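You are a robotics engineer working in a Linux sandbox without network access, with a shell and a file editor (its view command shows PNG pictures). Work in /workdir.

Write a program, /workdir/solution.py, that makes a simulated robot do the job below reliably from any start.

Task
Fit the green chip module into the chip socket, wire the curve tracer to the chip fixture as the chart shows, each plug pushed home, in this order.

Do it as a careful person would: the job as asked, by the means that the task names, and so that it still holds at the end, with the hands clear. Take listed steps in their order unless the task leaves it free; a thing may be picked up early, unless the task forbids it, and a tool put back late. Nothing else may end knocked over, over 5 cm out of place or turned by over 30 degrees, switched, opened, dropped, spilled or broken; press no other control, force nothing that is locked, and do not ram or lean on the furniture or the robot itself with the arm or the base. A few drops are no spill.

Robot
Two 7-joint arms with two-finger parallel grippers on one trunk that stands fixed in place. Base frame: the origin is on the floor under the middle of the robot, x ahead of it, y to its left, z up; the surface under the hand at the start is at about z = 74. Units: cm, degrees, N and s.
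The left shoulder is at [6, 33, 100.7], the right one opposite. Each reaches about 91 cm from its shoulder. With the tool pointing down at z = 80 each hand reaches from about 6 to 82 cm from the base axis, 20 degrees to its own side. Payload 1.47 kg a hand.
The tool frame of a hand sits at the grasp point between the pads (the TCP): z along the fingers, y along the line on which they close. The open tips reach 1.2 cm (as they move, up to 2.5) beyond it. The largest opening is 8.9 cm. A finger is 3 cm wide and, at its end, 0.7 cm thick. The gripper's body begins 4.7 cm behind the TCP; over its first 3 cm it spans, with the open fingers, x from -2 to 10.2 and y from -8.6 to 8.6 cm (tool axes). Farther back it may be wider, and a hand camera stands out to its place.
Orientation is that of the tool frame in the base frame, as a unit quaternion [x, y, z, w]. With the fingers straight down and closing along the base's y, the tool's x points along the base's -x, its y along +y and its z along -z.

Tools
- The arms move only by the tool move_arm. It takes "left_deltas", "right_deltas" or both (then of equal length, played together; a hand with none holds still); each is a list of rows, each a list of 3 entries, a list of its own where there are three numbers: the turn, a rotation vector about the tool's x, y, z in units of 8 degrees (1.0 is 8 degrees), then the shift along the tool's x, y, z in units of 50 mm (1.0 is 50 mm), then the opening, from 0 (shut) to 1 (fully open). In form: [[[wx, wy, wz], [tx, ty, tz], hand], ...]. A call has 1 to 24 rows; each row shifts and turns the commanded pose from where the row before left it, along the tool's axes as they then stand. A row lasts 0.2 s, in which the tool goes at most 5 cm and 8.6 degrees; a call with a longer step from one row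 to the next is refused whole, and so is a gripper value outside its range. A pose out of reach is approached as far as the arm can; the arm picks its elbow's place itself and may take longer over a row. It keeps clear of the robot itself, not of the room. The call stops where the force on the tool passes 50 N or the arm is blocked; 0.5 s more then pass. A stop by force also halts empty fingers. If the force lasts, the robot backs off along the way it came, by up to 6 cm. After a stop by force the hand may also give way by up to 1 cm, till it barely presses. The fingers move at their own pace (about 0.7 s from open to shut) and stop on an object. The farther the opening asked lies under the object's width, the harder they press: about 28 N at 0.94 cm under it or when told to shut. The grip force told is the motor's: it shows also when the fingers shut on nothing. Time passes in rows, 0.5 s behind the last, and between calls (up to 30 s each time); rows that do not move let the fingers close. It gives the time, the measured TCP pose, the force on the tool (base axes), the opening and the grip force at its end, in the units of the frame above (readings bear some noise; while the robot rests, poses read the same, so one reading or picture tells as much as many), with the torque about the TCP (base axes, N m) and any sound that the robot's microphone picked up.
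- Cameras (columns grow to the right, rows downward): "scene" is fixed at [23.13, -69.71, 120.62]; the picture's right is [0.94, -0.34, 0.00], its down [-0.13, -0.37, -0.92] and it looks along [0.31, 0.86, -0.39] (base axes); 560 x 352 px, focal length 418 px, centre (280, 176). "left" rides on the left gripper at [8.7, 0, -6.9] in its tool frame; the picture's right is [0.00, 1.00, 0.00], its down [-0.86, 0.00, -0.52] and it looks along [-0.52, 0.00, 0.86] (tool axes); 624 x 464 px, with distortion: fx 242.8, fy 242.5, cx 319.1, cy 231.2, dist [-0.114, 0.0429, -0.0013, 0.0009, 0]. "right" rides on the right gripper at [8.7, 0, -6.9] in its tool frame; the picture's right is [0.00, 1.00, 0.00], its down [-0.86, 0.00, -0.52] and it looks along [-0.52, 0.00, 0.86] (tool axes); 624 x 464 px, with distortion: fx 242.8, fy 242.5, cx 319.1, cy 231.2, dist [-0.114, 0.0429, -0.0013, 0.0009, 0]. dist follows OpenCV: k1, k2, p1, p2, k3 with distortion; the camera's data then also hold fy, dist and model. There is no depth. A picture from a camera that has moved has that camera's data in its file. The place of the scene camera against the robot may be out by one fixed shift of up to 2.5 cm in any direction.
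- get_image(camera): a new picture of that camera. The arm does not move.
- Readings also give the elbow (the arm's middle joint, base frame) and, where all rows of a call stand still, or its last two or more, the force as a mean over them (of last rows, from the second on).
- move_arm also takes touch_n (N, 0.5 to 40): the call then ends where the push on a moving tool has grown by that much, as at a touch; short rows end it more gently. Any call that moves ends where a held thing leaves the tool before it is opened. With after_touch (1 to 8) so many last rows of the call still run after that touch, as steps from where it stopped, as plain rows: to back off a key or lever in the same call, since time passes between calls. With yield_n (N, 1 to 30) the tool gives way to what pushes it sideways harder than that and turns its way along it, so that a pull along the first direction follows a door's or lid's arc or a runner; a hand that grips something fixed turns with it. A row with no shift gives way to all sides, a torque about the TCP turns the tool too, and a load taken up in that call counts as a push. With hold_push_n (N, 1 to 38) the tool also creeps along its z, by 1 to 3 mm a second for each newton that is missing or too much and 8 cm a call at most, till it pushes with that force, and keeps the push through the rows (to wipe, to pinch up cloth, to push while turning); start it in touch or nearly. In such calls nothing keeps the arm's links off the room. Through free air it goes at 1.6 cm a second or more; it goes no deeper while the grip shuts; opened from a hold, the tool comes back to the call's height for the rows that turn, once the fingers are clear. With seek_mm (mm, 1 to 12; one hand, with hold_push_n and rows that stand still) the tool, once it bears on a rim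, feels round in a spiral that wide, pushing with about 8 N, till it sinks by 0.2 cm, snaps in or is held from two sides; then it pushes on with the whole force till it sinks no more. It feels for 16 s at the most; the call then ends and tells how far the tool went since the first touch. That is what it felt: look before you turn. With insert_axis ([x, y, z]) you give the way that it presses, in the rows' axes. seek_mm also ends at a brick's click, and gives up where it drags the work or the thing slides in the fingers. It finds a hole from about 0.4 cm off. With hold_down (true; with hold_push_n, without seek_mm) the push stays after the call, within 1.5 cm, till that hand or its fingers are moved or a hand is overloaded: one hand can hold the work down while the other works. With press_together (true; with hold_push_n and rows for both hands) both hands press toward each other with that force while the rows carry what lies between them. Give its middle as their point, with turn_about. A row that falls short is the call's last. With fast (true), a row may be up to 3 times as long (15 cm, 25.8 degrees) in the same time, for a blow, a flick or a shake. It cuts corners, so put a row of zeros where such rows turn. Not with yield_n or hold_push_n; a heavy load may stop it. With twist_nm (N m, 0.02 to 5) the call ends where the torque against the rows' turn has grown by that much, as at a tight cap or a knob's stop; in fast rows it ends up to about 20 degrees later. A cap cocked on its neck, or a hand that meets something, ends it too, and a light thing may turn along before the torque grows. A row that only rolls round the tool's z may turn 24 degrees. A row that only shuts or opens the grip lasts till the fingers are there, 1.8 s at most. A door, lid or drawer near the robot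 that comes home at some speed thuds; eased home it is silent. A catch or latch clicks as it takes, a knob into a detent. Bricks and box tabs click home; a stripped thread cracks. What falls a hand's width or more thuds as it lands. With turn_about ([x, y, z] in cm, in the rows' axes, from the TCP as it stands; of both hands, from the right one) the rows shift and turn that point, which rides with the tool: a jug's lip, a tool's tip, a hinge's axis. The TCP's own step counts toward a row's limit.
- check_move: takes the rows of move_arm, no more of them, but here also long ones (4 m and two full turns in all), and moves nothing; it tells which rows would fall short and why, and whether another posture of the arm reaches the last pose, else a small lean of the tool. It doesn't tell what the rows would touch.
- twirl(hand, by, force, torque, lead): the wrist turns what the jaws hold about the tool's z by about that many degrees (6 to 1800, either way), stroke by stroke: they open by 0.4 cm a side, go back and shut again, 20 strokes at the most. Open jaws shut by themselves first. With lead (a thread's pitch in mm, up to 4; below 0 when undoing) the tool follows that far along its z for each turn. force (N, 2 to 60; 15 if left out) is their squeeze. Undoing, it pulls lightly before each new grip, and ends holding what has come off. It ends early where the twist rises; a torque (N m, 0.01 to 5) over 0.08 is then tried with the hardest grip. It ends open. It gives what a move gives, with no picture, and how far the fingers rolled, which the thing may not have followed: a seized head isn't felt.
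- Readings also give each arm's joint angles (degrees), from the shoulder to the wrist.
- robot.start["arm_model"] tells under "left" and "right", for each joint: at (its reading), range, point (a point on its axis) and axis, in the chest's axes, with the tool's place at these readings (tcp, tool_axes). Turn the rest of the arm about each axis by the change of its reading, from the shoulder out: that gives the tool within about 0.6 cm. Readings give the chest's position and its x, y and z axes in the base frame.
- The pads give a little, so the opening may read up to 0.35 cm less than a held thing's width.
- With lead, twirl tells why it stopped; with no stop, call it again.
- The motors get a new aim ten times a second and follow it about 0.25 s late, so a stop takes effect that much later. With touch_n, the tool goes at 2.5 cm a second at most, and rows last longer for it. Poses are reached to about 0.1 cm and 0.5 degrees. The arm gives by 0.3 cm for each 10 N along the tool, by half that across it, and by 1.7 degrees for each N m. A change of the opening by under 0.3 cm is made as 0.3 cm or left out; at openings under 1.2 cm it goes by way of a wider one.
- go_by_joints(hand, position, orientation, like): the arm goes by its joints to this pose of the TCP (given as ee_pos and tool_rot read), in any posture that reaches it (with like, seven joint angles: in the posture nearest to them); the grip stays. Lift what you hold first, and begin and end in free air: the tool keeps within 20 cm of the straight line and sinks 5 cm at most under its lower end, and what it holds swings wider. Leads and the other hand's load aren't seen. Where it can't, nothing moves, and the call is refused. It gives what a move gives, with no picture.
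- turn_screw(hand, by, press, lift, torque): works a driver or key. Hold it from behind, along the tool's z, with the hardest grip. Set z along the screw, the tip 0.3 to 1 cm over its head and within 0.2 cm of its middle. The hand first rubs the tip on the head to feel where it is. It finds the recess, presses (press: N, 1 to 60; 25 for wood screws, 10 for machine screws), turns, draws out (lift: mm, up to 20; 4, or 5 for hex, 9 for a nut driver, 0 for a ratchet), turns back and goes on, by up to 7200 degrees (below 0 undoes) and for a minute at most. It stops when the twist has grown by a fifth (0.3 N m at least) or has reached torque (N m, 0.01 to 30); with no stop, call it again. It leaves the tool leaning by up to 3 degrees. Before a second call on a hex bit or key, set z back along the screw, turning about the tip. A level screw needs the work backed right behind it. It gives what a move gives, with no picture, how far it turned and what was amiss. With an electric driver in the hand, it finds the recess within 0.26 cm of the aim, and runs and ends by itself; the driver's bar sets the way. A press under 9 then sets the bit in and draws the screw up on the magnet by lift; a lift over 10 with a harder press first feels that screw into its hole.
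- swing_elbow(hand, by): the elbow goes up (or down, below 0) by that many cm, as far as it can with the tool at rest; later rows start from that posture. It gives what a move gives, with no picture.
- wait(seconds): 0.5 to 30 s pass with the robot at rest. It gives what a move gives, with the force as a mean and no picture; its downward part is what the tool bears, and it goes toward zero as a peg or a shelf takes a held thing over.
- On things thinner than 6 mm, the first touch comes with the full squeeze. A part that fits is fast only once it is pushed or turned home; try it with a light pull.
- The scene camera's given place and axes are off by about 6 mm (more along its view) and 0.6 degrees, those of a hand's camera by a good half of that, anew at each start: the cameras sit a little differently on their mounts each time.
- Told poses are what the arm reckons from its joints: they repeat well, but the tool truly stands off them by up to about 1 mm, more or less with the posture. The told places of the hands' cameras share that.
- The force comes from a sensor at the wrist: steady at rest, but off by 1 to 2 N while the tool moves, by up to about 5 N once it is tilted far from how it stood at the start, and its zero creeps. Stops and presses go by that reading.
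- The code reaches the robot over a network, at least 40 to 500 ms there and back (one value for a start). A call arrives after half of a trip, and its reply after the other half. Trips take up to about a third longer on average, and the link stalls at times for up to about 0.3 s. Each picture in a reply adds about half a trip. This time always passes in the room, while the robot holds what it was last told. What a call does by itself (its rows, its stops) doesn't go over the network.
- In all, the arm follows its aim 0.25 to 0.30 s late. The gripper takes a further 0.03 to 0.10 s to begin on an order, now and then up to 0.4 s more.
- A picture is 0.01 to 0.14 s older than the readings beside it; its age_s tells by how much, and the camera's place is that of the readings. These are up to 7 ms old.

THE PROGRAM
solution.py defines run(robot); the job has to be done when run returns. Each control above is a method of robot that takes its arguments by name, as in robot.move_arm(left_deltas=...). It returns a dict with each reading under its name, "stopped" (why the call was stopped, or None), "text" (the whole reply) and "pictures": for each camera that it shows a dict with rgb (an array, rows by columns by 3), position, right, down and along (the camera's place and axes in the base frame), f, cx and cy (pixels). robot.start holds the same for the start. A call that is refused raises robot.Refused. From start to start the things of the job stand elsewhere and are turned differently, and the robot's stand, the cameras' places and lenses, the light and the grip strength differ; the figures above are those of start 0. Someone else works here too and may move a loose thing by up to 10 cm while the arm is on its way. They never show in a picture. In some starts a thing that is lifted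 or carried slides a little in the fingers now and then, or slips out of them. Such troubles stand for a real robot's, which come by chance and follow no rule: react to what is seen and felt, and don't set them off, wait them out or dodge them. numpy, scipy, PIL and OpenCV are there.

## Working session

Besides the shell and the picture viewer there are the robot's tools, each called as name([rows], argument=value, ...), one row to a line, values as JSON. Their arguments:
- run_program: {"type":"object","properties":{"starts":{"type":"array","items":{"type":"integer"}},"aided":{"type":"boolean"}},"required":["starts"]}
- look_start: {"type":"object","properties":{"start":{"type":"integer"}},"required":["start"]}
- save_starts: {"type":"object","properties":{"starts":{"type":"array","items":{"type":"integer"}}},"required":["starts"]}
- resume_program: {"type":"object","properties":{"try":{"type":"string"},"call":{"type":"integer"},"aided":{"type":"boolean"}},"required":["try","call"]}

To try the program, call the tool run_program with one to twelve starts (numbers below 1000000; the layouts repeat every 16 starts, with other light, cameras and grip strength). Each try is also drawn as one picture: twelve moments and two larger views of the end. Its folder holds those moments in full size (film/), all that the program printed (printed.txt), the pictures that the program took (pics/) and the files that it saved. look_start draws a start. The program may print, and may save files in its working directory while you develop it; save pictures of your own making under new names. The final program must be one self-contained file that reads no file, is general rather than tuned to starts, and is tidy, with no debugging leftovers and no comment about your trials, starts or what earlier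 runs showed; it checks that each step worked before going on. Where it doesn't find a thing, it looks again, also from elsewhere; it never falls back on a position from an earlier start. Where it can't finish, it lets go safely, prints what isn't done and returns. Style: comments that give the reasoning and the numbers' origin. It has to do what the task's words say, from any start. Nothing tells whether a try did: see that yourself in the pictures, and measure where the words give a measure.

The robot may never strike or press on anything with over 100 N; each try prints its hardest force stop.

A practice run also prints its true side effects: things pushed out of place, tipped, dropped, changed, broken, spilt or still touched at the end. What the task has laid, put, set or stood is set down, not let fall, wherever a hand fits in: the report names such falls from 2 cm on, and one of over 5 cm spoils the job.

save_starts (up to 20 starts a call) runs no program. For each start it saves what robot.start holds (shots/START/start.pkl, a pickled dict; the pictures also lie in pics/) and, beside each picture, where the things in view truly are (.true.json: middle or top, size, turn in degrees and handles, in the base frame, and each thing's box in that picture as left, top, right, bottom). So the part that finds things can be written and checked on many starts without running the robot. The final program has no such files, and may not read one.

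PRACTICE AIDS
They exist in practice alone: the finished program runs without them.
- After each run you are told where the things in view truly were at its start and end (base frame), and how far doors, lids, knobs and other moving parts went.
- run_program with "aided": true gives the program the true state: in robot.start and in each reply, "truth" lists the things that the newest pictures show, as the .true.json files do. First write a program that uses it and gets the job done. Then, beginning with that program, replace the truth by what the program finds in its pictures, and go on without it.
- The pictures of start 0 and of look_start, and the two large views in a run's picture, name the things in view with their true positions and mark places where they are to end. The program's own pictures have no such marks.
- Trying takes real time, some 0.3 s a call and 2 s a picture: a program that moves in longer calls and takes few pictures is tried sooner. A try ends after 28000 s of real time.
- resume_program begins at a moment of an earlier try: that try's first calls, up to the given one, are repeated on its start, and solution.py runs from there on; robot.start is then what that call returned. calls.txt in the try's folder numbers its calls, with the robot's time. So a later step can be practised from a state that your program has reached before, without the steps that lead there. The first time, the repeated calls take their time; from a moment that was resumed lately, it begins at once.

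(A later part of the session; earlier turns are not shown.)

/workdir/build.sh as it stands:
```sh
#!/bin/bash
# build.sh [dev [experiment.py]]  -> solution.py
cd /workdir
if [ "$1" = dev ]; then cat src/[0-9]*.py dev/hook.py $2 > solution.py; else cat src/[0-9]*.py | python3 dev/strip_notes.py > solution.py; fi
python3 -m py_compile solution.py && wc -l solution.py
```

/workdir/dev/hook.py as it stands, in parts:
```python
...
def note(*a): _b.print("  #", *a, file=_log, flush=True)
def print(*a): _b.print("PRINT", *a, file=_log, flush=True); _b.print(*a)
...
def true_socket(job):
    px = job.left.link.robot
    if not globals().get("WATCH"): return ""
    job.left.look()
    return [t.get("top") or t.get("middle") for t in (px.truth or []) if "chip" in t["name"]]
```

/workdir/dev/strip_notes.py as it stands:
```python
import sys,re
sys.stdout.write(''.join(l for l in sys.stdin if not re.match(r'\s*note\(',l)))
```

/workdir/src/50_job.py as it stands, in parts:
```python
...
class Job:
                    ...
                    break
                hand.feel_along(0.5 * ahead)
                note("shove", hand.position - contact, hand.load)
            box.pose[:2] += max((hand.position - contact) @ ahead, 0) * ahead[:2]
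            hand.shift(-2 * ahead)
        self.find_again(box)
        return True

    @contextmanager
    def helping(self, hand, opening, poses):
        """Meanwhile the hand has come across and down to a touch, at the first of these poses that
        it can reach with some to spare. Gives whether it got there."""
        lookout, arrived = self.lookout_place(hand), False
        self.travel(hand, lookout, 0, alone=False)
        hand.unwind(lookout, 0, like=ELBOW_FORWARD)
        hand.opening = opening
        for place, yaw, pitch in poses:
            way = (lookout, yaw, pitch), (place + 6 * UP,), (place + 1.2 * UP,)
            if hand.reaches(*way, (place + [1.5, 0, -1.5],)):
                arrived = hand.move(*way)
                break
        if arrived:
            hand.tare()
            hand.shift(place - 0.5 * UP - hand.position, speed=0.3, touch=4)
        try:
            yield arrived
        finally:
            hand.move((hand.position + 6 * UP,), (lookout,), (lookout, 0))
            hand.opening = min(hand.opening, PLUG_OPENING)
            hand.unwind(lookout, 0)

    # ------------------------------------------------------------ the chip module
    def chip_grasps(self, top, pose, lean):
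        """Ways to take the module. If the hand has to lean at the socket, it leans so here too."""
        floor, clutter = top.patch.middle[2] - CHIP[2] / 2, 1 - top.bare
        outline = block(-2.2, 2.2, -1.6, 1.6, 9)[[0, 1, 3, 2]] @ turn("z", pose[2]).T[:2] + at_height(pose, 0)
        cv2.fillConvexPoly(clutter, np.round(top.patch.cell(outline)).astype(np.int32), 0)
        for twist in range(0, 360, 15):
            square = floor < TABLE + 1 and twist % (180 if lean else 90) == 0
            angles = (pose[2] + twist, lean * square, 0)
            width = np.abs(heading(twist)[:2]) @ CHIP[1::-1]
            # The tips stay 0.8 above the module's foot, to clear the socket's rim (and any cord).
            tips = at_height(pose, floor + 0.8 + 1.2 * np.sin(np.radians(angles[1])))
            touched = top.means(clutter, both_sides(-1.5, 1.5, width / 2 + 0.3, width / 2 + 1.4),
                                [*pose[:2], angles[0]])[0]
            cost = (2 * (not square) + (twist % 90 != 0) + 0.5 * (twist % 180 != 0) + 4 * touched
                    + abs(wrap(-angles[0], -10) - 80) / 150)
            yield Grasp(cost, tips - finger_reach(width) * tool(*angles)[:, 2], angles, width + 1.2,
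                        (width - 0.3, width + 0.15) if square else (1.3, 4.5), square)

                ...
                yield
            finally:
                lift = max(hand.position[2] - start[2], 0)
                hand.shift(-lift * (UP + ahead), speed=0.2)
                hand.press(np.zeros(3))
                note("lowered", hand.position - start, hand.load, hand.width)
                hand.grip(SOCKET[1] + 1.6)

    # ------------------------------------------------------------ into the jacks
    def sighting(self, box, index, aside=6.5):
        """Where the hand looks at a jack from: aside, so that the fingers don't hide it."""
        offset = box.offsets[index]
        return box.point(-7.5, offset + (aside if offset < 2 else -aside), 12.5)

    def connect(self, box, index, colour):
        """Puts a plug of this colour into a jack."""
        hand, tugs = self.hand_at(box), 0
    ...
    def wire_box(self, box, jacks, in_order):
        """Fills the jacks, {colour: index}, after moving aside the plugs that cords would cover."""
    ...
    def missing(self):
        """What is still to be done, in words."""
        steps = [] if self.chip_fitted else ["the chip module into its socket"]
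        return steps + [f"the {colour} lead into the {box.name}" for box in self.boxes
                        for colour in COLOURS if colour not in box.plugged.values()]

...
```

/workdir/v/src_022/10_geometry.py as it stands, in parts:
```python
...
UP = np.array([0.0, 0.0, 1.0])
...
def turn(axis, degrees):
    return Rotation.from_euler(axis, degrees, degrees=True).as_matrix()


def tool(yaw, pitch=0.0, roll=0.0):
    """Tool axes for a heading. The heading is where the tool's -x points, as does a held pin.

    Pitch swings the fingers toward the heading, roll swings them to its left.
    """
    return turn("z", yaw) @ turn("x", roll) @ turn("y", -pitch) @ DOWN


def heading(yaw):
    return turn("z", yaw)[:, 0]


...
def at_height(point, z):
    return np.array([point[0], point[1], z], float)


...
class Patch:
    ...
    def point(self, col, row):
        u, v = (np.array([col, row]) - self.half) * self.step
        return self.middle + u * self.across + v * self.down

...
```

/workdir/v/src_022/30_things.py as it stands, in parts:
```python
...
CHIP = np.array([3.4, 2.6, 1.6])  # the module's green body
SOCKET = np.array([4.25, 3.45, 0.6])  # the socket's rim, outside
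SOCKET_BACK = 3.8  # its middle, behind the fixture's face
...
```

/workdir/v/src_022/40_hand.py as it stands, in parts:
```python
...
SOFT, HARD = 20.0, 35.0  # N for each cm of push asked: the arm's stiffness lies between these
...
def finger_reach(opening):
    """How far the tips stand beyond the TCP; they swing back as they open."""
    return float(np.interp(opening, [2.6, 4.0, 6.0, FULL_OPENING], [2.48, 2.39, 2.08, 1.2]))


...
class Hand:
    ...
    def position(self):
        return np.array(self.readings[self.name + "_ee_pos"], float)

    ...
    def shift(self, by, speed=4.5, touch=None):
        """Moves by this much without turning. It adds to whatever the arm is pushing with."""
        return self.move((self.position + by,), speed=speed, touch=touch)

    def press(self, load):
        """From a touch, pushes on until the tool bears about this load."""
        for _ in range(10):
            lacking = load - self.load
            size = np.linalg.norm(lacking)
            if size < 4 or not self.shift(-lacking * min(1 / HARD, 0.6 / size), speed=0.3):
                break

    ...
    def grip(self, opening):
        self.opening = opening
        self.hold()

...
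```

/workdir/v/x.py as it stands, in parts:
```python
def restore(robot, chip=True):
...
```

resume_program(try="022_start78", call=53, aided=true)

```text
start 78: the program ran to its end; ended at 200 s after 58 calls; force stops 0; side effects: none; picture: runs/030_start78/film.png
truly, at the start (base frame, cm): green chip module middle [36.3, -11.9, 74.9], turned -76.0 degrees; chip socket top [61.9, 4.3, 82.3], turned -89.0 degrees; blue test lead middle [42.0, 31.1, 74.3]; blue test plug middle [46.8, 57.6, 74.6], turned -9.0 degrees; blue test plug middle [37.4, 4.5, 74.6], turned 169.0 degrees; red test lead middle [42.0, 11.1, 74.2]; red test plug middle [40.6, 38.0, 74.6], turned 12.0 degrees; red test plug middle [41.1, -15.9, 74.6], turned 178.0 degrees; green test lead middle [51.5, 8.1, 74.2]; green test plug middle [47.9, 34.9, 74.6], turned -174.0 degrees; green test plug middle [55.1, -18.7, 74.6], turned 10.0 degrees; black test lead middle [47.4, 21.3, 74.2]; black test plug middle [46.8, 48.4, 74.6], turned 171.0 degrees; black test plug middle [47.9, -5.7, 74.6], turned 55.0 degrees; yellow test lead middle [61.6, 11.2, 74.2]; yellow test plug middle [57.1, 37.9, 74.6], turned 10.0 degrees
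truly, at the end (base frame, cm): green chip module middle [61.9, 4.2, 83.1], turned 91.0 degrees; chip socket top [61.9, 4.2, 82.2], turned -89.0 degrees; blue test lead middle [42.0, 31.1, 74.3]; blue test plug middle [46.8, 57.6, 74.6], turned -9.0 degrees; blue test plug middle [37.4, 4.5, 74.6], turned 169.0 degrees; red test lead middle [42.0, 11.1, 74.2]; red test plug middle [40.7, 38.0, 74.6], turned -170.0 degrees; red test plug middle [41.2, -15.9, 74.6], turned 14.0 degrees; green test lead middle [51.4, 8.1, 74.2]; green test plug middle [47.9, 34.9, 74.6], turned -176.0 degrees; green test plug middle [55.0, -18.7, 74.6], turned 13.0 degrees; black test lead middle [47.4, 21.3, 74.2]; black test plug middle [46.8, 48.4, 74.6], turned 168.0 degrees; black test plug middle [47.9, -5.7, 74.6], turned 51.0 degrees; yellow test lead middle [47.9, 4.8, 74.5]; yellow test plug middle [58.1, 27.5, 74.6], turned 171.0 degrees
```

```bash
cd /workdir; grep -E "lifting|drawn|lowered|find again|L grip|heard" runs/030_start78/log.txt | sed 's/None, //; s/, None//' | cut -c1-150
```

```text
20 [134/65] L grip/front_lifted 1  [60.87, 4.28, 84.89] F [0.1, -1.2, 1.1] w 3.46 j [161, -40, -123, -94]  
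  # lifting [ 0.06 -0.02  0.04] [-6.6  1.9  2.5] [ 1.34 29.66  0.12] 3.46 [[62.0, 4.2, 82.3]]
  # lifting [ 0.08 -0.03  0.05] [-7.9  1.  -1.7] [ 1.34 29.33  0.12] 3.46 [[62.0, 4.2, 82.3]]
  # lifting [ 0.11 -0.02  0.06] [-8.2 -1.5 -5. ] [ 1.2  29.07  0.05] 3.46 [[62.0, 4.2, 82.3]]
  # lifting [0.12 0.   0.05] [-7.7 -1.8 -8.3] [ 1.2  28.96  0.05] 3.46 [[62.0, 4.2, 82.3]]
  # lifting [0.38 0.01 0.25] [-8.8  0.5 -8.2] [ 1.2  28.71  0.05] 3.46 [[62.3, 4.2, 82.5]]
  # lifting [0.48 0.01 0.33] [ -6.6  -1.8 -11.2] [ 1.2  28.71  0.05] 3.46 [[62.4, 4.3, 82.5]]
  # lifting [0.82 0.01 0.62] [ -6.1  -1.2 -11.2] [ 1.06 28.82 -0.03] 3.46 [[62.7, 4.3, 82.8]]
  # lifting [1.12 0.   0.85] [ -5.1  -0.8 -11.9] [ 1.34 28.85  0.13] 3.46 [[63.0, 4.3, 82.9]]
  # drawn True [ 0.1 -0.3 -0.4] [-20.05 -25.98   6.52] [[63.0, 4.3, 82.9]]
  # lowered [-0.02 -0.01  0.09] [-0.8 -0.8 -3.8] 3.46
46 [171/221] L grip/front_lifted 1  [60.84, 4.28, 85.02] F [-0.2, 0.1, -0.2] w 5.02 j [161, -40, -122, -95]  
  # find again chip fixture [-0.14 -0.02  0.02]
```

```bash
cd /workdir; python3 - <<'EOF'
p='src/50_job.py'; s=open(p).read()
a=s.index('    @contextmanager\n    def front_lifted'); b=s.index('    # ------------------------------------------------------------ into the jacks')
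s=s[:a]+'''    @contextmanager
    def front_lifted(self):
        """Meanwhile the left hand has the fixture by the socket's rim and tips it on its rear feet.
        The rim is only 0.6 high, too little for the 20 N of a straight lift. Pushing back as well
        halves that, and a leaning hand holds with its corners, between which the box can turn."""
        hand, box, ahead = self.left, self.fixture, heading(self.fixture.yaw)
        corner = box.point(SOCKET_BACK - 1.3, 0, box.height)
        poses = [(corner - tool(box.yaw, lean) @ [1.5, 0, finger_reach(SOCKET[1])], box.yaw, lean)
                 for lean in (30, 40)]
        self.lifts += 1
        with self.helping(hand, SOCKET[1] + 1.6, poses) as arrived:
            if not arrived:
                yield
                return
            hand.shift(0.05 * UP)
            hand.grip(CHIP[1] + 0.2)  # should they slip, the fingers stop short of the module
            start = hand.position
            for _ in range(12):
                lift, back = (hand.position - start) @ np.c_[UP, ahead]
                if lift > 0.75 or abs(hand.width - SOCKET[1]) > 0.3:  # the front feet are then a cord higher
                    break
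                # Tipping takes the rim back by 1.5 for each centimetre up; the rest is sliding.
                push = 11.0 if back - 1.5 * lift < 1.0 else 4.0
                hand.shift(at_height(np.clip((hand.load + push * ahead) / SOFT, -0.4, 0.4), 0.25))
                note("lifting", hand.position - start, hand.load, hand.angles, hand.width, true_socket(self))
            try:
                yield
            finally:
                hand.shift(min(start[2] - hand.position[2], 0) * (UP + ahead), speed=0.2)
                hand.press(np.zeros(3))
                note("lowered", hand.position - start, hand.load, hand.width)
                hand.grip(SOCKET[1] + 1.6)

'''+s[b:]
open(p,'w').write(s)
EOF
cat > dev/x_rest.py <<'EOF'

def experiment(robot):
    job = restore(robot)
    job.wire_box(job.fixture, dict(job.wiring[:2]), in_order=True)
    print(job.missing())
EOF
./mkres 22 65 45 dev/x_rest.py
```

```text
1774 solution.py
```

resume_program(try="022_start65", call=303)

```text
start 65: the program ran to its end; ended at 661 s after 58 calls; force stops 0; side effects: none; picture: runs/031_start65/film.png
truly, at the start (base frame, cm): green chip module middle [45.3, -36.5, 74.9], turned 54.0 degrees; chip socket top [57.3, -10.0, 82.2], turned -92.0 degrees; blue test lead middle [37.7, 13.0, 74.3]; blue test plug middle [35.1, 39.8, 74.6], turned 11.0 degrees; blue test plug middle [39.9, -14.0, 74.6], turned -165.0 degrees; red test lead middle [33.0, 4.5, 74.2]; red test plug middle [34.8, 31.5, 74.6], turned 179.0 degrees; red test plug middle [30.7, -22.4, 74.6], turned -4.0 degrees; green test lead middle [40.0, -2.7, 74.2]; green test plug middle [41.8, 24.3, 74.6], turned 175.0 degrees; green test plug middle [38.3, -29.7, 74.6],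 turned -2.0 degrees; black test lead middle [48.9, -8.1, 74.2]; black test plug middle [45.7, 18.8, 74.6], turned 165.0 degrees; black test plug middle [52.4, -34.9, 74.6], turned 147.0 degrees; yellow test lead middle [49.1, 12.9, 74.2]; yellow test plug middle [47.7, 39.9, 74.6], turned 5.0 degrees
truly, at the end (base frame, cm): green chip module middle [59.8, -10.1, 83.1], turned 89.0 degrees; chip socket top [59.9, -10.1, 82.2], turned -91.0 degrees; blue test lead middle [37.7, 9.0, 75.0]; blue test plug middle [53.9, 14.3, 78.2], turned 89.0 degrees; blue test plug middle [40.2, -12.3, 74.7], turned 4.0 degrees; red test lead middle [41.8, 12.7, 76.0]; red test plug middle [53.9, 26.9, 78.2], turned -88.0 degrees; red test plug middle [55.0, -1.7, 78.2], turned -92.0 degrees; green test lead middle [39.7, 3.2, 74.9]; green test plug middle [54.0, 18.5, 78.2], turned -88.0 degrees; green test plug middle [38.6, -22.3, 74.6], turned 176.0 degrees; black test lead middle [42.9, -5.2, 75.0]; black test plug middle [53.9, 10.1, 78.2], turned -88.0 degrees; black test plug middle [51.2, -28.3, 74.6], turned -151.0 degrees; yellow test lead middle [42.1, 7.8, 75.7]; yellow test plug middle [53.9, 22.7, 78.2], turned -89.0 degrees
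['the green lead into the chip fixture', 'the blue lead into the chip fixture', 'the black lead into the chip fixture']
```

```bash
cd /workdir; X="shove|yellow wide" W=1500 ./sm 031 65; grep "shove" runs/031_start65/log.txt | grep -v "#" | cut -c1-150
```

```text
== 65
 # next yellow;yellow wide [52.02 -15.12 260.] near [array([51.97, -15.28, 259.5])];shove [-0.01 0.08 -0.02] [-10.7 -0.8 4.3];shove [0.01 0.08 -0.01] [-18.2 -0.7 4.1];shove [0.63 0.02 0.15] [-15. 1. 0.8];shove [1.01 0.07 0.18] [-17. 0.6 2.6];shove [1.52 0.06 0.28] [-16.9 0.6 1.4];shove [1.95 0.03 0.36] [-18.8 -0.3 3.2];shove [2.57 0.01 0.52] [-15.7 1.7 -0.2];find again chip fixture [-0.08 -0.09 0.42];yellow wide [52.06 -15.08 260.] near [array([51.96, -15.31, 259.])];rake [51.96 -15.31 74.6] gap 3.96 0.6 (268.54, 0, 30);yellow wide [47.58 -14.72 241.] near [array([47.47, -14.97, 241.])]
   carried True [1.1 0. -0.2] 1.22;sighted True [56.14 -9.94 -1.44];touch at 0.13;home True depth 1.42 [-5.4 1. -0.7]
PRINT ['the green lead into the chip fixture', 'the blue lead into the chip fixture', 'the black lead into the chip fixture'];

6 [570/12] R travel/shove/rake 16  [50.52, -9.64, 84.99] F [-0.6, -1.2, 0.2] w 0.0 j [34, 9, -4, -135]  
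7 [572/14] R shove/rake 1 {'touch_n': 6.0} [50.46, -9.72, 82.02] F [-0.8, -1.1, 0.5] w 0.0 j [34, 13, -5, -133]  
8 [574/18] R shove/rake 4 {'touch_n': 3} [51.46, -9.62, 81.98] F [-0.9, -1.1, 0.0] w 0.0 j [33, 14, -4, -134] STOP 
9 [576/20] R feel_along/shove 3  [51.48, -9.63, 81.99] F [-11.5, -1.9, 4.8] w 0.0 j [32, 14, -4, -135]  
10 [577/23] R feel_along/shove 3  [51.5, -9.63, 82.0] F [-19.0, -1.8, 4.6] w 0.0 j [32, 14, -4, -136]  
11 [578/29] R feel_along/shove 3  [52.12, -9.69, 82.16] F [-15.8, -0.1, 1.3] w 0.0 j [31, 15, -3, -137]  
12 [580/36] R feel_along/shove 3  [52.5, -9.64, 82.19] F [-17.8, -0.5, 3.1] w 0.0 j [31, 16, -3, -137]  
13 [581/42] R feel_along/shove 3  [53.01, -9.65, 82.29] F [-17.7, -0.5, 1.9] w 0.0 j [31, 16, -3, -138]  
14 [583/48] R feel_along/shove 3  [53.44, -9.68, 82.37] F [-19.6, -1.4, 3.7] w 0.0 j [30, 17, -3, -139]  
15 [584/55] R feel_along/shove 3  [54.06, -9.7, 82.53] F [-16.5, 0.6, 0.3] w 0.0 j [30, 17, -3, -140]  
16 [585/57] R shove/rake 1  [52.99, -9.91, 82.79] F [-0.5, -1.3, 0.6] w 0.0 j [31, 15, -4, -137]  
17 [588/59] R travel/find_again/shove 6  [36.12, -9.23, 95.98] F [-0.9, -1.1, 0.0] w 0.0 j [37, -32, 10, -107]  
18 PIC 4 right find_again/shove/rake/pick_plug/connect
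```

```bash
cd /workdir; ./build.sh dev
```

```text
1759 solution.py
```

run_program(starts=[96,97,98,99,100,102,103,104,107,108,109,110])

```text
start 96: the program ran to its end; ended at 804 s after 476 calls; force stops 0; side effects: none; picture: runs/032_start96/film.png
truly, at the start (base frame, cm): green chip module middle [64.9, -23.2, 74.9], turned -63.0 degrees; chip socket top [62.2, -0.3, 82.2], turned -86.0 degrees; blue test lead middle [36.0, 7.6, 74.2]; blue test plug middle [36.1, 34.6, 74.6], turned 0.0 degrees; blue test plug middle [35.8, -19.5, 74.6], turned 179.0 degrees; red test lead middle [41.4, 22.1, 74.2]; red test plug middle [39.4, 49.1, 74.6], turned -176.0 degrees; red test plug middle [43.6, -4.8, 74.6], turned 5.0 degrees; green test lead middle [56.0, 22.0, 74.2]; green test plug middle [57.9, 48.4, 74.6], turned 178.0 degrees; green test plug middle [53.4, -4.0, 74.6], turned 14.0 degrees; black test lead middle [51.6, 10.0, 74.2]; black test plug middle [51.8, 37.0, 74.6], turned 168.0 degrees; black test plug middle [51.7, -17.1, 74.6], turned 19.0 degrees; yellow test lead middle [55.4, 15.0, 74.3]; yellow test plug middle [55.2, 42.1, 74.6], turned 177.0 degrees
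truly, at the end (base frame, cm): green chip module middle [62.2, -0.3, 83.1], turned 94.0 degrees; chip socket top [62.2, -0.3, 82.2], turned -86.0 degrees; blue test lead middle [46.0, 9.4, 75.9]; blue test plug middle [59.1, 24.3, 78.2], turned 86.0 degrees; blue test plug middle [57.6, -5.6, 78.2], turned -87.0 degrees; red test lead middle [45.6, 22.6, 75.7]; red test plug middle [58.9, 36.9, 78.2], turned 89.0 degrees; red test plug middle [56.7, 7.6, 78.2], turned -92.0 degrees; green test lead middle [50.0, 8.8, 75.6]; green test plug middle [59.0, 28.5, 78.2], turned -86.0 degrees; green test plug middle [58.0, -12.2, 78.2], turned -87.0 degrees; black test lead middle [45.9, 7.0, 75.6]; black test plug middle [58.9, 20.1, 78.2], turned 88.0 degrees; black test plug middle [57.4, -2.3, 78.2], turned -86.0 degrees; yellow test lead middle [47.2, 15.5, 76.0]; yellow test plug middle [58.9, 32.7, 78.2], turned 80.0 degrees
Chart: red to jack 2, yellow to jack 3, green to jack 8, blue to jack 6, black to jack 5
Done.

start 97: the program ran to its end; ended at 695 s after 462 calls; force stops 0; side effects: none; picture: runs/032_start97/film.png
truly, at the start (base frame, cm): green chip module middle [45.3, -36.5, 74.9], turned 54.0 degrees; chip socket top [57.3, -10.0, 82.2], turned -92.0 degrees; blue test lead middle [37.7, 13.0, 74.3]; blue test plug middle [35.1, 39.8, 74.6], turned 11.0 degrees; blue test plug middle [39.9, -14.0, 74.6], turned -165.0 degrees; red test lead middle [33.0, 4.5, 74.2]; red test plug middle [34.8, 31.5, 74.6], turned 179.0 degrees; red test plug middle [30.7, -22.4, 74.6], turned -4.0 degrees; green test lead middle [40.0, -2.7, 74.2]; green test plug middle [41.8, 24.3, 74.6], turned 175.0 degrees; green test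 plug middle [38.3, -29.7, 74.6], turned -2.0 degrees; black test lead middle [48.9, -8.1, 74.2]; black test plug middle [45.7, 18.8, 74.6], turned 165.0 degrees; black test plug middle [52.4, -34.9, 74.6], turned 147.0 degrees; yellow test lead middle [49.1, 12.9, 74.2]; yellow test plug middle [47.7, 39.9, 74.6], turned 5.0 degrees
truly, at the end (base frame, cm): green chip module middle [59.0, -10.0, 83.1], turned 87.0 degrees; chip socket top [59.0, -10.0, 82.2], turned -92.0 degrees; blue test lead middle [41.8, 1.2, 76.0]; blue test plug middle [54.0, 14.3, 78.2], turned -88.0 degrees; blue test plug middle [53.9, -14.8, 78.2], turned -105.0 degrees; red test lead middle [41.6, 12.5, 75.8]; red test plug middle [54.0, 26.9, 78.2], turned 88.0 degrees; red test plug middle [54.3, -1.6, 78.2], turned -93.0 degrees; green test lead middle [44.0, -1.2, 76.4]; green test plug middle [53.9, 18.5, 78.2], turned -88.0 degrees; green test plug middle [53.6, -21.4, 78.2], turned -93.0 degrees; black test lead middle [41.0, -3.1, 75.8]; black test plug middle [53.9, 10.1, 78.2], turned -82.0 degrees; black test plug middle [53.9, -11.5, 78.2], turned -93.0 degrees; yellow test lead middle [42.0, 8.4, 75.8]; yellow test plug middle [53.9, 22.7, 78.2], turned 87.0 degrees
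Chart: red to jack 2, yellow to jack 3, green to jack 8, blue to jack 6, black to jack 5
Done.

start 98: the program ran to its end; ended at 1038 s after 698 calls; force stops 0; side effects: none; picture: runs/032_start98/film.png
truly, at the start (base frame, cm): green chip module middle [44.0, -26.9, 74.9], turned 145.0 degrees; chip socket top [63.9, -2.2, 82.2], turned -90.0 degrees; blue test lead middle [46.3, 24.0, 74.2]; blue test plug middle [47.1, 51.0, 74.6], turned -5.0 degrees; blue test plug middle [43.8, -2.9, 74.6], turned 175.0 degrees; red test lead middle [39.1, 14.1, 74.2]; red test plug middle [36.0, 41.0, 74.6], turned -174.0 degrees; red test plug middle [42.4, -12.8, 74.6], turned 7.0 degrees; green test lead middle [45.1, 11.6, 74.3]; green test plug middle [45.3, 37.9, 74.6], turned -17.0 degrees; green test plug middle [45.7, -15.3, 74.6], turned 179.0 degrees; black test lead middle [51.3, 10.5, 74.2]; black test plug middle [51.8, 37.5, 74.6], turned 172.0 degrees; black test plug middle [50.7, -16.5, 74.6], turned 39.0 degrees; yellow test lead middle [58.8, 3.1, 74.2]; yellow test plug middle [56.9, 30.1, 74.6], turned 47.0 degrees
truly, at the end (base frame, cm): green chip module middle [63.9, -2.2, 83.1], turned -90.0 degrees; chip socket top [64.0, -2.2, 82.2], turned -90.0 degrees; blue test lead middle [47.9, 10.4, 76.2]; blue test plug middle [59.9, 24.5, 78.2], turned -91.0 degrees; blue test plug middle [58.9, -7.1, 78.2], turned -90.0 degrees; red test lead middle [47.6, 21.2, 75.6]; red test plug middle [60.3, 37.2, 78.2], turned -74.0 degrees; red test plug middle [58.9, 6.1, 78.2], turned -91.0 degrees; green test lead middle [51.5, 8.2, 75.7]; green test plug middle [60.0, 28.8, 78.2], turned 87.0 degrees; green test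 plug middle [58.9, -13.7, 78.2], turned 91.0 degrees; black test lead middle [49.5, 7.7, 75.8]; black test plug middle [59.7, 20.4, 78.2], turned -91.0 degrees; black test plug middle [58.9, -3.8, 78.2], turned -90.0 degrees; yellow test lead middle [49.2, 15.0, 75.8]; yellow test plug middle [60.2, 33.0, 78.2], turned -91.0 degrees
Chart: red to jack 2, yellow to jack 3, green to jack 8, blue to jack 6, black to jack 5
Done.

start 99: the program ran to its end; ended at 1058 s after 566 calls; force stops 0; side effects: none; picture: runs/032_start99/film.png
truly, at the start (base frame, cm): green chip module middle [60.3, -32.2, 74.9], turned 6.0 degrees; chip socket top [62.0, -14.6, 82.3], turned -92.0 degrees; blue test lead middle [38.1, 6.7, 74.2]; blue test plug middle [37.0, 33.7, 74.6], turned 3.0 degrees; blue test plug middle [39.0, -20.3, 74.6], turned -178.0 degrees; red test lead middle [50.9, 7.2, 74.3]; red test plug middle [47.9, 33.5, 74.6], turned -5.0 degrees; red test plug middle [53.0, -19.2, 74.6], turned 179.0 degrees; green test lead middle [49.8, -10.1, 74.3]; green test plug middle [45.5, 15.8, 74.6], turned -7.0 degrees; green test plug middle [54.3, -36.5, 74.6], turned -170.0 degrees; black test lead middle [50.3, -1.9, 74.2]; black test plug middle [51.7, 25.1, 74.6], turned -174.0 degrees; black test plug middle [48.5, -28.8, 74.6], turned 4.0 degrees; yellow test lead middle [60.0, -14.0, 74.2]; yellow test plug middle [56.5, 12.9, 74.6], turned 52.0 degrees
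truly, at the end (base frame, cm): green chip module middle [62.0, -14.6, 83.1], turned 88.0 degrees; chip socket top [62.0, -14.6, 82.2], turned -92.0 degrees; blue test lead middle [45.5, -3.2, 76.0]; blue test plug middle [59.0, 9.3, 78.2], turned -89.0 degrees; blue test plug middle [56.9, -19.4, 78.2], turned -92.0 degrees; red test lead middle [46.0, 7.1, 75.6]; red test plug middle [59.0, 21.9, 78.2], turned -89.0 degrees; red test plug middle [57.2, -6.2, 78.2], turned -92.0 degrees; green test lead middle [48.2, -5.8, 76.0]; green test plug middle [58.9, 13.5, 78.2], turned -57.0 degrees; green test plug middle [56.7, -26.0, 78.2], turned 99.0 degrees; black test lead middle [47.1, -4.7, 75.7]; black test plug middle [58.9, 5.1, 78.2], turned -89.0 degrees; black test plug middle [56.9, -16.1, 78.2], turned -92.0 degrees; yellow test lead middle [45.5, 2.7, 76.1]; yellow test plug middle [58.9, 17.7, 78.2], turned -90.0 degrees
Chart: red to jack 2, yellow to jack 3, green to jack 8, blue to jack 6, black to jack 5
Done.

start 100: the program ran to its end; ended at 972 s after 506 calls; force stops 0; side effects: none; picture: runs/032_start100/film.png
truly, at the start (base frame, cm): green chip module middle [72.5, -33.8, 74.9], turned 0.0 degrees; chip socket top [68.9, -11.5, 82.2], turned -90.0 degrees; blue test lead middle [42.8, 10.6, 74.2]; blue test plug middle [42.9, 37.7, 74.6], turned 0.0 degrees; blue test plug middle [42.5, -16.4, 74.6], turned 179.0 degrees; red test lead middle [49.3, -9.1, 74.3]; red test plug middle [49.1, 17.8, 74.6], turned 178.0 degrees; red test plug middle [49.0, -36.0, 74.6], turned 1.0 degrees; green test lead middle [51.2, 3.2, 74.3]; green test plug middle [50.8, 29.9, 74.6], turned 179.0 degrees; green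 test plug middle [49.8, -23.6, 74.6], turned -4.0 degrees; black test lead middle [55.3, -2.1, 74.2]; black test plug middle [57.2, 24.9, 74.6], turned 169.0 degrees; black test plug middle [53.4, -29.1, 74.6], turned 38.0 degrees; yellow test lead middle [59.8, 5.9, 74.2]; yellow test plug middle [58.8, 32.9, 74.6], turned 6.0 degrees
truly, at the end (base frame, cm): green chip module middle [68.9, -11.5, 83.1], turned 90.0 degrees; chip socket top [69.0, -11.5, 82.2], turned -90.0 degrees; blue test lead middle [51.7, -0.9, 76.0]; blue test plug middle [63.9, 14.3, 78.2], turned 74.0 degrees; blue test plug middle [64.0, -16.5, 78.2], turned -91.0 degrees; red test lead middle [51.8, 10.7, 75.6]; red test plug middle [63.9, 26.9, 78.2], turned -88.0 degrees; red test plug middle [63.9, -3.3, 78.2], turned -91.0 degrees; green test lead middle [55.2, -2.2, 76.6]; green test plug middle [63.9, 18.5, 78.2], turned 88.0 degrees; green test plug middle [63.9, -23.0, 78.2], turned 91.0 degrees; black test lead middle [51.4, -2.9, 75.7]; black test plug middle [64.0, 10.1, 78.2], turned 88.0 degrees; black test plug middle [63.9, -13.2, 78.2], turned -90.0 degrees; yellow test lead middle [52.0, 6.9, 75.5]; yellow test plug middle [64.0, 22.7, 78.2], turned 88.0 degrees
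Chart: red to jack 2, yellow to jack 3, green to jack 8, blue to jack 6, black to jack 5
Done.

start 102: the program ran to its end; ended at 744 s after 488 calls; force stops 0; side effects: none; picture: runs/032_start102/film.png
truly, at the start (base frame, cm): green chip module middle [59.2, -18.3, 74.9], turned 72.0 degrees; chip socket top [62.3, -0.6, 82.2], turned -94.0 degrees; blue test lead middle [36.4, 2.2, 74.2]; blue test plug middle [36.5, 29.2, 74.6], turned 0.0 degrees; blue test plug middle [36.2, -24.9, 74.6], turned 179.0 degrees; red test lead middle [39.9, 10.2, 74.3]; red test plug middle [42.9, 37.0, 74.6], turned -25.0 degrees; red test plug middle [38.4, -16.8, 74.6], turned 177.0 degrees; green test lead middle [43.0, 20.3, 74.2]; green test plug middle [39.9, 47.2, 74.6], turned -177.0 degrees; green test plug middle [46.2, -6.5, 74.6], turned 12.0 degrees; black test lead middle [51.9, 4.9, 74.2]; black test plug middle [52.6, 31.8, 74.6], turned 129.0 degrees; black test plug middle [51.4, -22.1, 74.6], turned 177.0 degrees; yellow test lead middle [49.2, 11.7, 74.3]; yellow test plug middle [49.2, 38.3, 74.6], turned 4.0 degrees
truly, at the end (base frame, cm): green chip module middle [62.3, -0.6, 83.1], turned 86.0 degrees; chip socket top [62.3, -0.6, 82.2], turned -94.0 degrees; blue test lead middle [45.5, 10.3, 76.0]; blue test plug middle [58.9, 24.3, 78.2], turned -89.0 degrees; blue test plug middle [57.1, -5.2, 78.2], turned -94.0 degrees; red test lead middle [46.0, 22.3, 75.8]; red test plug middle [58.9, 36.9, 78.2], turned 90.0 degrees; red test plug middle [57.9, 7.9, 78.2], turned 87.0 degrees; green test lead middle [48.3, 9.1, 76.6]; green test plug middle [58.9, 28.5, 78.2], turned 89.0 degrees; green test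 plug middle [56.6, -11.8, 78.2], turned -95.0 degrees; black test lead middle [45.4, 7.0, 75.7]; black test plug middle [58.9, 20.1, 78.2], turned 78.0 degrees; black test plug middle [57.2, -2.0, 78.2], turned -91.0 degrees; yellow test lead middle [45.7, 18.0, 75.7]; yellow test plug middle [59.0, 32.7, 78.2], turned -89.0 degrees
Chart: red to jack 2, yellow to jack 3, green to jack 8, blue to jack 6, black to jack 5
Done.

start 103: the program ran to its end; ended at 794 s after 474 calls; force stops 0; side effects: none; picture: runs/032_start103/film.png
truly, at the start (base frame, cm): green chip module middle [63.1, -33.6, 74.9], turned -43.0 degrees; chip socket top [63.1, -7.1, 82.2], turned -91.0 degrees; blue test lead middle [38.0, 4.9, 74.2]; blue test plug middle [37.7, 32.0, 74.6], turned 0.0 degrees; blue test plug middle [38.2, -22.1, 74.6], turned 180.0 degrees; red test lead middle [39.6, 13.5, 74.2]; red test plug middle [38.2, 40.5, 74.6], turned -177.0 degrees; red test plug middle [41.1, -13.5, 74.6], turned 4.0 degrees; green test lead middle [45.1, 4.0, 74.2]; green test plug middle [45.3, 31.0, 74.6], turned 179.0 degrees; green test plug middle [45.0, -23.0, 74.6], turned 2.0 degrees; black test lead middle [51.2, 12.3, 74.2]; black test plug middle [51.6, 39.4, 74.6], turned 172.0 degrees; black test plug middle [50.8, -14.7, 74.6], turned 41.0 degrees; yellow test lead middle [54.2, 4.9, 74.2]; yellow test plug middle [56.9, 31.8, 74.6], turned -2.0 degrees
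truly, at the end (base frame, cm): green chip module middle [63.0, -7.1, 83.1], turned 89.0 degrees; chip socket top [63.1, -7.1, 82.2], turned -91.0 degrees; blue test lead middle [46.6, 4.7, 75.8]; blue test plug middle [58.9, 19.3, 78.2], turned 83.0 degrees; blue test plug middle [58.0, -11.9, 78.2], turned -95.0 degrees; red test lead middle [46.5, 16.8, 75.6]; red test plug middle [58.9, 31.9, 78.2], turned 88.0 degrees; red test plug middle [58.3, 1.3, 78.2], turned -93.0 degrees; green test lead middle [49.9, 3.1, 75.8]; green test plug middle [58.9, 23.5, 78.2], turned 89.0 degrees; green test plug middle [57.9, -18.5, 78.2], turned 90.0 degrees; black test lead middle [48.5, 6.8, 76.1]; black test plug middle [59.0, 15.1, 78.2], turned 90.0 degrees; black test plug middle [58.1, -8.6, 78.2], turned -88.0 degrees; yellow test lead middle [48.6, 10.6, 75.7]; yellow test plug middle [59.0, 27.7, 78.2], turned -88.0 degrees
Chart: red to jack 2, yellow to jack 3, green to jack 8, blue to jack 6, black to jack 5
Done.

start 104: the program ran to its end; ended at 807 s after 489 calls; force stops 0; side effects: none; picture: runs/032_start104/film.png
truly, at the start (base frame, cm): green chip module middle [46.5, -37.1, 74.9], turned -67.0 degrees; chip socket top [67.0, -11.2, 82.2], turned -93.0 degrees; blue test lead middle [51.9, 13.2, 74.3]; blue test plug middle [55.2, 40.0, 74.6], turned -5.0 degrees; blue test plug middle [47.1, -13.4, 74.6], turned 171.0 degrees; red test lead middle [45.1, 14.1, 74.2]; red test plug middle [44.5, 41.1, 74.6], turned -179.0 degrees; red test plug middle [45.8, -12.9, 74.6], turned 0.0 degrees; green test lead middle [48.7, 3.6, 74.2]; green test plug middle [46.4, 30.6, 74.6], turned -177.0 degrees; green test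 plug middle [50.9, -23.3, 74.6], turned 8.0 degrees; black test lead middle [54.0, -5.4, 74.2]; black test plug middle [53.9, 21.6, 74.6], turned 170.0 degrees; black test plug middle [54.2, -32.5, 74.6], turned 53.0 degrees; yellow test lead middle [59.2, -0.5, 74.2]; yellow test plug middle [58.8, 26.5, 74.6], turned 5.0 degrees
truly, at the end (base frame, cm): green chip module middle [66.9, -11.3, 83.1], turned 87.0 degrees; chip socket top [67.0, -11.2, 82.2], turned -93.0 degrees; blue test lead middle [51.4, 1.7, 75.8]; blue test plug middle [63.9, 14.3, 78.2], turned 89.0 degrees; blue test plug middle [61.7, -15.9, 78.2], turned -94.0 degrees; red test lead middle [50.8, 13.7, 75.7]; red test plug middle [64.0, 26.9, 78.2], turned 89.0 degrees; red test plug middle [62.3, -2.7, 78.2], turned -94.0 degrees; green test lead middle [53.6, -1.5, 76.5]; green test plug middle [64.0, 18.5, 78.2], turned 90.0 degrees; green test plug middle [61.5, -22.5, 78.2], turned 88.0 degrees; black test lead middle [51.8, -4.7, 75.8]; black test plug middle [63.9, 10.1, 78.2], turned 88.0 degrees; black test plug middle [61.9, -12.6, 78.2], turned 87.0 degrees; yellow test lead middle [51.0, 7.1, 75.4]; yellow test plug middle [63.9, 22.7, 78.2], turned -85.0 degrees
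Chart: red to jack 2, yellow to jack 3, green to jack 8, blue to jack 6, black to jack 5
Done.

start 107: the program ran to its end; ended at 4240 s after 2089 calls; force stops 0; side effects: none; picture: runs/032_start107/film.png
truly, at the start (base frame, cm): green chip module middle [55.9, -37.5, 74.9], turned -163.0 degrees; chip socket top [67.7, -11.0, 82.2], turned -87.0 degrees; blue test lead middle [43.5, -1.1, 74.2]; blue test plug middle [43.8, 25.9, 74.6], turned 0.0 degrees; blue test plug middle [43.1, -28.2, 74.6], turned 179.0 degrees; red test lead middle [48.0, 7.7, 74.2]; red test plug middle [47.6, 34.7, 74.6], turned -180.0 degrees; red test plug middle [48.5, -19.4, 74.6], turned 2.0 degrees; green test lead middle [51.3, 14.4, 74.2]; green test plug middle [50.6, 41.4, 74.6], turned -180.0 degrees; green test plug middle [52.1, -12.7, 74.6], turned 4.0 degrees; black test lead middle [55.1, -1.7, 74.2]; black test plug middle [54.6, 25.3, 74.6], turned 175.0 degrees; black test plug middle [55.7, -28.7, 74.6], turned 41.0 degrees; yellow test lead middle [62.6, 14.8, 74.2]; yellow test plug middle [65.2, 41.7, 74.6], turned -1.0 degrees
truly, at the end (base frame, cm): green chip module middle [67.7, -10.9, 83.1], turned -87.0 degrees; chip socket top [67.8, -10.9, 82.2], turned -87.0 degrees; blue test lead middle [46.6, -0.3, 75.2]; blue test plug middle [64.0, 14.3, 78.2], turned -89.0 degrees; blue test plug middle [43.1, -25.4, 74.6], turned -179.0 degrees; red test lead middle [51.0, 11.3, 75.5]; red test plug middle [63.9, 26.9, 78.2], turned -85.0 degrees; red test plug middle [62.3, -3.0, 78.2], turned -88.0 degrees; green test lead middle [54.8, -1.8, 76.9]; green test plug middle [63.9, 18.5, 78.2], turned 88.0 degrees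; green test plug middle [63.5, -22.7, 78.2], turned -88.0 degrees; black test lead middle [50.3, -1.4, 75.7]; black test plug middle [64.0, 10.1, 78.2], turned 88.0 degrees; black test plug middle [62.9, -12.9, 78.2], turned -90.0 degrees; yellow test lead middle [53.0, 9.8, 75.5]; yellow test plug middle [63.9, 22.7, 78.2], turned -92.0 degrees
Chart: red to jack 2, yellow to jack 3, green to jack 8, blue to jack 6, black to jack 5
Trouble: the blue plug would not go into the chip fixture
Trouble: the blue plug would not go into the chip fixture
Trouble: the blue plug would not go into the chip fixture
Not done: the blue lead into the chip fixture

start 108: the program ran to its end; ended at 672 s after 433 calls; force stops 0; side effects: none; picture: runs/032_start108/film.png
truly, at the start (base frame, cm): green chip module middle [51.3, -20.0, 74.9], turned 8.0 degrees; chip socket top [52.8, -1.5, 82.2], turned -88.0 degrees; blue test lead middle [31.1, 26.5, 74.2]; blue test plug middle [31.0, 53.3, 74.6], turned -3.0 degrees; blue test plug middle [29.0, -0.1, 74.6], turned 172.0 degrees; red test lead middle [28.3, 9.0, 74.3]; red test plug middle [32.4, 35.4, 74.7], turned -20.0 degrees; red test plug middle [26.7, -17.9, 74.6], turned 174.0 degrees; green test lead middle [41.6, 3.2, 74.3]; green test plug middle [41.4, 29.6, 74.6], turned 172.0 degrees; green test plug middle [40.3, -23.3, 74.6], turned 3.0 degrees; black test lead middle [36.1, 16.9, 74.3]; black test plug middle [32.3, 43.4, 74.6], turned 13.0 degrees; black test plug middle [41.8, -9.0, 74.6], turned -167.0 degrees; yellow test lead middle [41.0, 12.6, 74.2]; yellow test plug middle [44.2, 39.3, 74.6], turned -3.0 degrees
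truly, at the end (base frame, cm): green chip module middle [52.7, -1.5, 83.1], turned 92.0 degrees; chip socket top [52.8, -1.5, 82.2], turned -88.0 degrees; blue test lead middle [36.3, 9.2, 75.8]; blue test plug middle [48.9, 24.3, 78.2], turned -88.0 degrees; blue test plug middle [47.9, -6.6, 78.2], turned -91.0 degrees; red test lead middle [36.2, 21.5, 75.7]; red test plug middle [48.9, 36.9, 78.2], turned 90.0 degrees; red test plug middle [47.5, 6.6, 78.2], turned 97.0 degrees; green test lead middle [40.4, 7.7, 75.6]; green test plug middle [49.0, 28.5, 78.2], turned -76.0 degrees; green test plug middle [48.3, -13.2, 78.2], turned -89.0 degrees; black test lead middle [35.7, 10.6, 75.7]; black test plug middle [48.9, 20.1, 78.2], turned -89.0 degrees; black test plug middle [47.8, -3.3, 78.2], turned 94.0 degrees; yellow test lead middle [36.7, 16.4, 75.6]; yellow test plug middle [48.9, 32.7, 78.2], turned -89.0 degrees
Chart: red to jack 2, yellow to jack 3, green to jack 8, blue to jack 6, black to jack 5
Done.

start 109: the program ran to its end; ended at 827 s after 492 calls; force stops 0; side effects: none; picture: runs/032_start109/film.png
truly, at the start (base frame, cm): green chip module middle [52.1, -15.9, 74.9], turned -29.0 degrees; chip socket top [61.8, -1.7, 82.2], turned -92.0 degrees; blue test lead middle [40.1, 22.8, 74.2]; blue test plug middle [43.7, 49.6, 74.6], turned -7.0 degrees; blue test plug middle [36.3, -4.0, 74.6], turned 172.0 degrees; red test lead middle [42.3, 11.7, 74.3]; red test plug middle [41.2, 38.7, 74.6], turned -1.0 degrees; red test plug middle [43.4, -15.3, 74.6], turned -178.0 degrees; green test lead middle [41.8, 9.7, 74.2]; green test plug middle [46.2, 36.3, 74.6], turned 171.0 degrees; green test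 plug middle [38.0, -16.9, 74.6], turned -8.0 degrees; black test lead middle [51.3, 18.2, 74.2]; black test plug middle [52.3, 45.2, 74.6], turned 171.0 degrees; black test plug middle [50.2, -8.8, 74.6], turned 38.0 degrees; yellow test lead middle [56.8, 21.4, 74.2]; yellow test plug middle [59.1, 48.4, 74.6], turned -1.0 degrees
truly, at the end (base frame, cm): green chip module middle [61.8, -1.8, 83.1], turned 88.0 degrees; chip socket top [61.8, -1.7, 82.2], turned -92.0 degrees; blue test lead middle [45.7, 10.3, 75.9]; blue test plug middle [58.9, 24.3, 78.2], turned 88.0 degrees; blue test plug middle [56.6, -6.5, 78.2], turned -93.0 degrees; red test lead middle [45.8, 22.2, 75.7]; red test plug middle [59.0, 36.9, 78.2], turned 89.0 degrees; red test plug middle [57.2, 6.7, 78.2], turned -102.0 degrees; green test lead middle [48.7, 8.3, 76.5]; green test plug middle [58.9, 28.5, 78.2], turned -48.0 degrees; green test plug middle [56.3, -13.0, 78.2], turned -94.0 degrees; black test lead middle [46.6, 9.0, 75.8]; black test plug middle [59.0, 20.1, 78.2], turned -88.0 degrees; black test plug middle [56.7, -3.2, 78.2], turned -92.0 degrees; yellow test lead middle [46.7, 17.1, 75.6]; yellow test plug middle [58.9, 32.7, 78.2], turned 89.0 degrees
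Chart: red to jack 2, yellow to jack 3, green to jack 8, blue to jack 6, black to jack 5
Done.

start 110: the program ran to its end; ended at 840 s after 548 calls; force stops 0; side effects: none; picture: runs/032_start110/film.png
truly, at the start (base frame, cm): green chip module middle [36.3, -11.9, 74.9], turned -76.0 degrees; chip socket top [61.9, 4.2, 82.3], turned -89.0 degrees; blue test lead middle [42.0, 31.1, 74.3]; blue test plug middle [46.8, 57.6, 74.6], turned -9.0 degrees; blue test plug middle [37.4, 4.5, 74.6], turned 169.0 degrees; red test lead middle [42.0, 11.1, 74.2]; red test plug middle [40.6, 38.0, 74.6], turned 12.0 degrees; red test plug middle [41.1, -15.9, 74.6], turned 178.0 degrees; green test lead middle [51.5, 8.1, 74.2]; green test plug middle [48.0, 34.9, 74.6], turned -174.0 degrees; green test plug middle [55.0, -18.8, 74.6], turned 10.0 degrees; black test lead middle [47.4, 21.3, 74.2]; black test plug middle [46.8, 48.3, 74.6], turned 171.0 degrees; black test plug middle [47.9, -5.7, 74.6], turned 55.0 degrees; yellow test lead middle [61.6, 11.2, 74.2]; yellow test plug middle [57.2, 37.8, 74.6], turned 10.0 degrees
truly, at the end (base frame, cm): green chip module middle [61.9, 4.2, 83.1], turned 92.0 degrees; chip socket top [61.9, 4.2, 82.2], turned -89.0 degrees; blue test lead middle [45.9, 15.5, 76.2]; blue test plug middle [59.0, 29.3, 78.2], turned 85.0 degrees; blue test plug middle [57.0, -0.8, 78.2], turned -89.0 degrees; red test lead middle [45.5, 27.0, 75.7]; red test plug middle [58.9, 41.9, 78.2], turned -73.0 degrees; red test plug middle [56.8, 12.4, 78.2], turned -90.0 degrees; green test lead middle [49.4, 13.7, 75.6]; green test plug middle [59.0, 33.4, 78.2], turned 89.0 degrees; green test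 plug middle [57.1, -7.4, 78.2], turned -90.0 degrees; black test lead middle [45.1, 15.8, 75.8]; black test plug middle [59.0, 25.1, 78.2], turned -85.0 degrees; black test plug middle [56.9, 2.4, 78.2], turned -89.0 degrees; yellow test lead middle [47.4, 20.9, 75.5]; yellow test plug middle [58.9, 37.7, 78.2], turned -88.0 degrees
Chart: red to jack 2, yellow to jack 3, green to jack 8, blue to jack 6, black to jack 5
Done.
```

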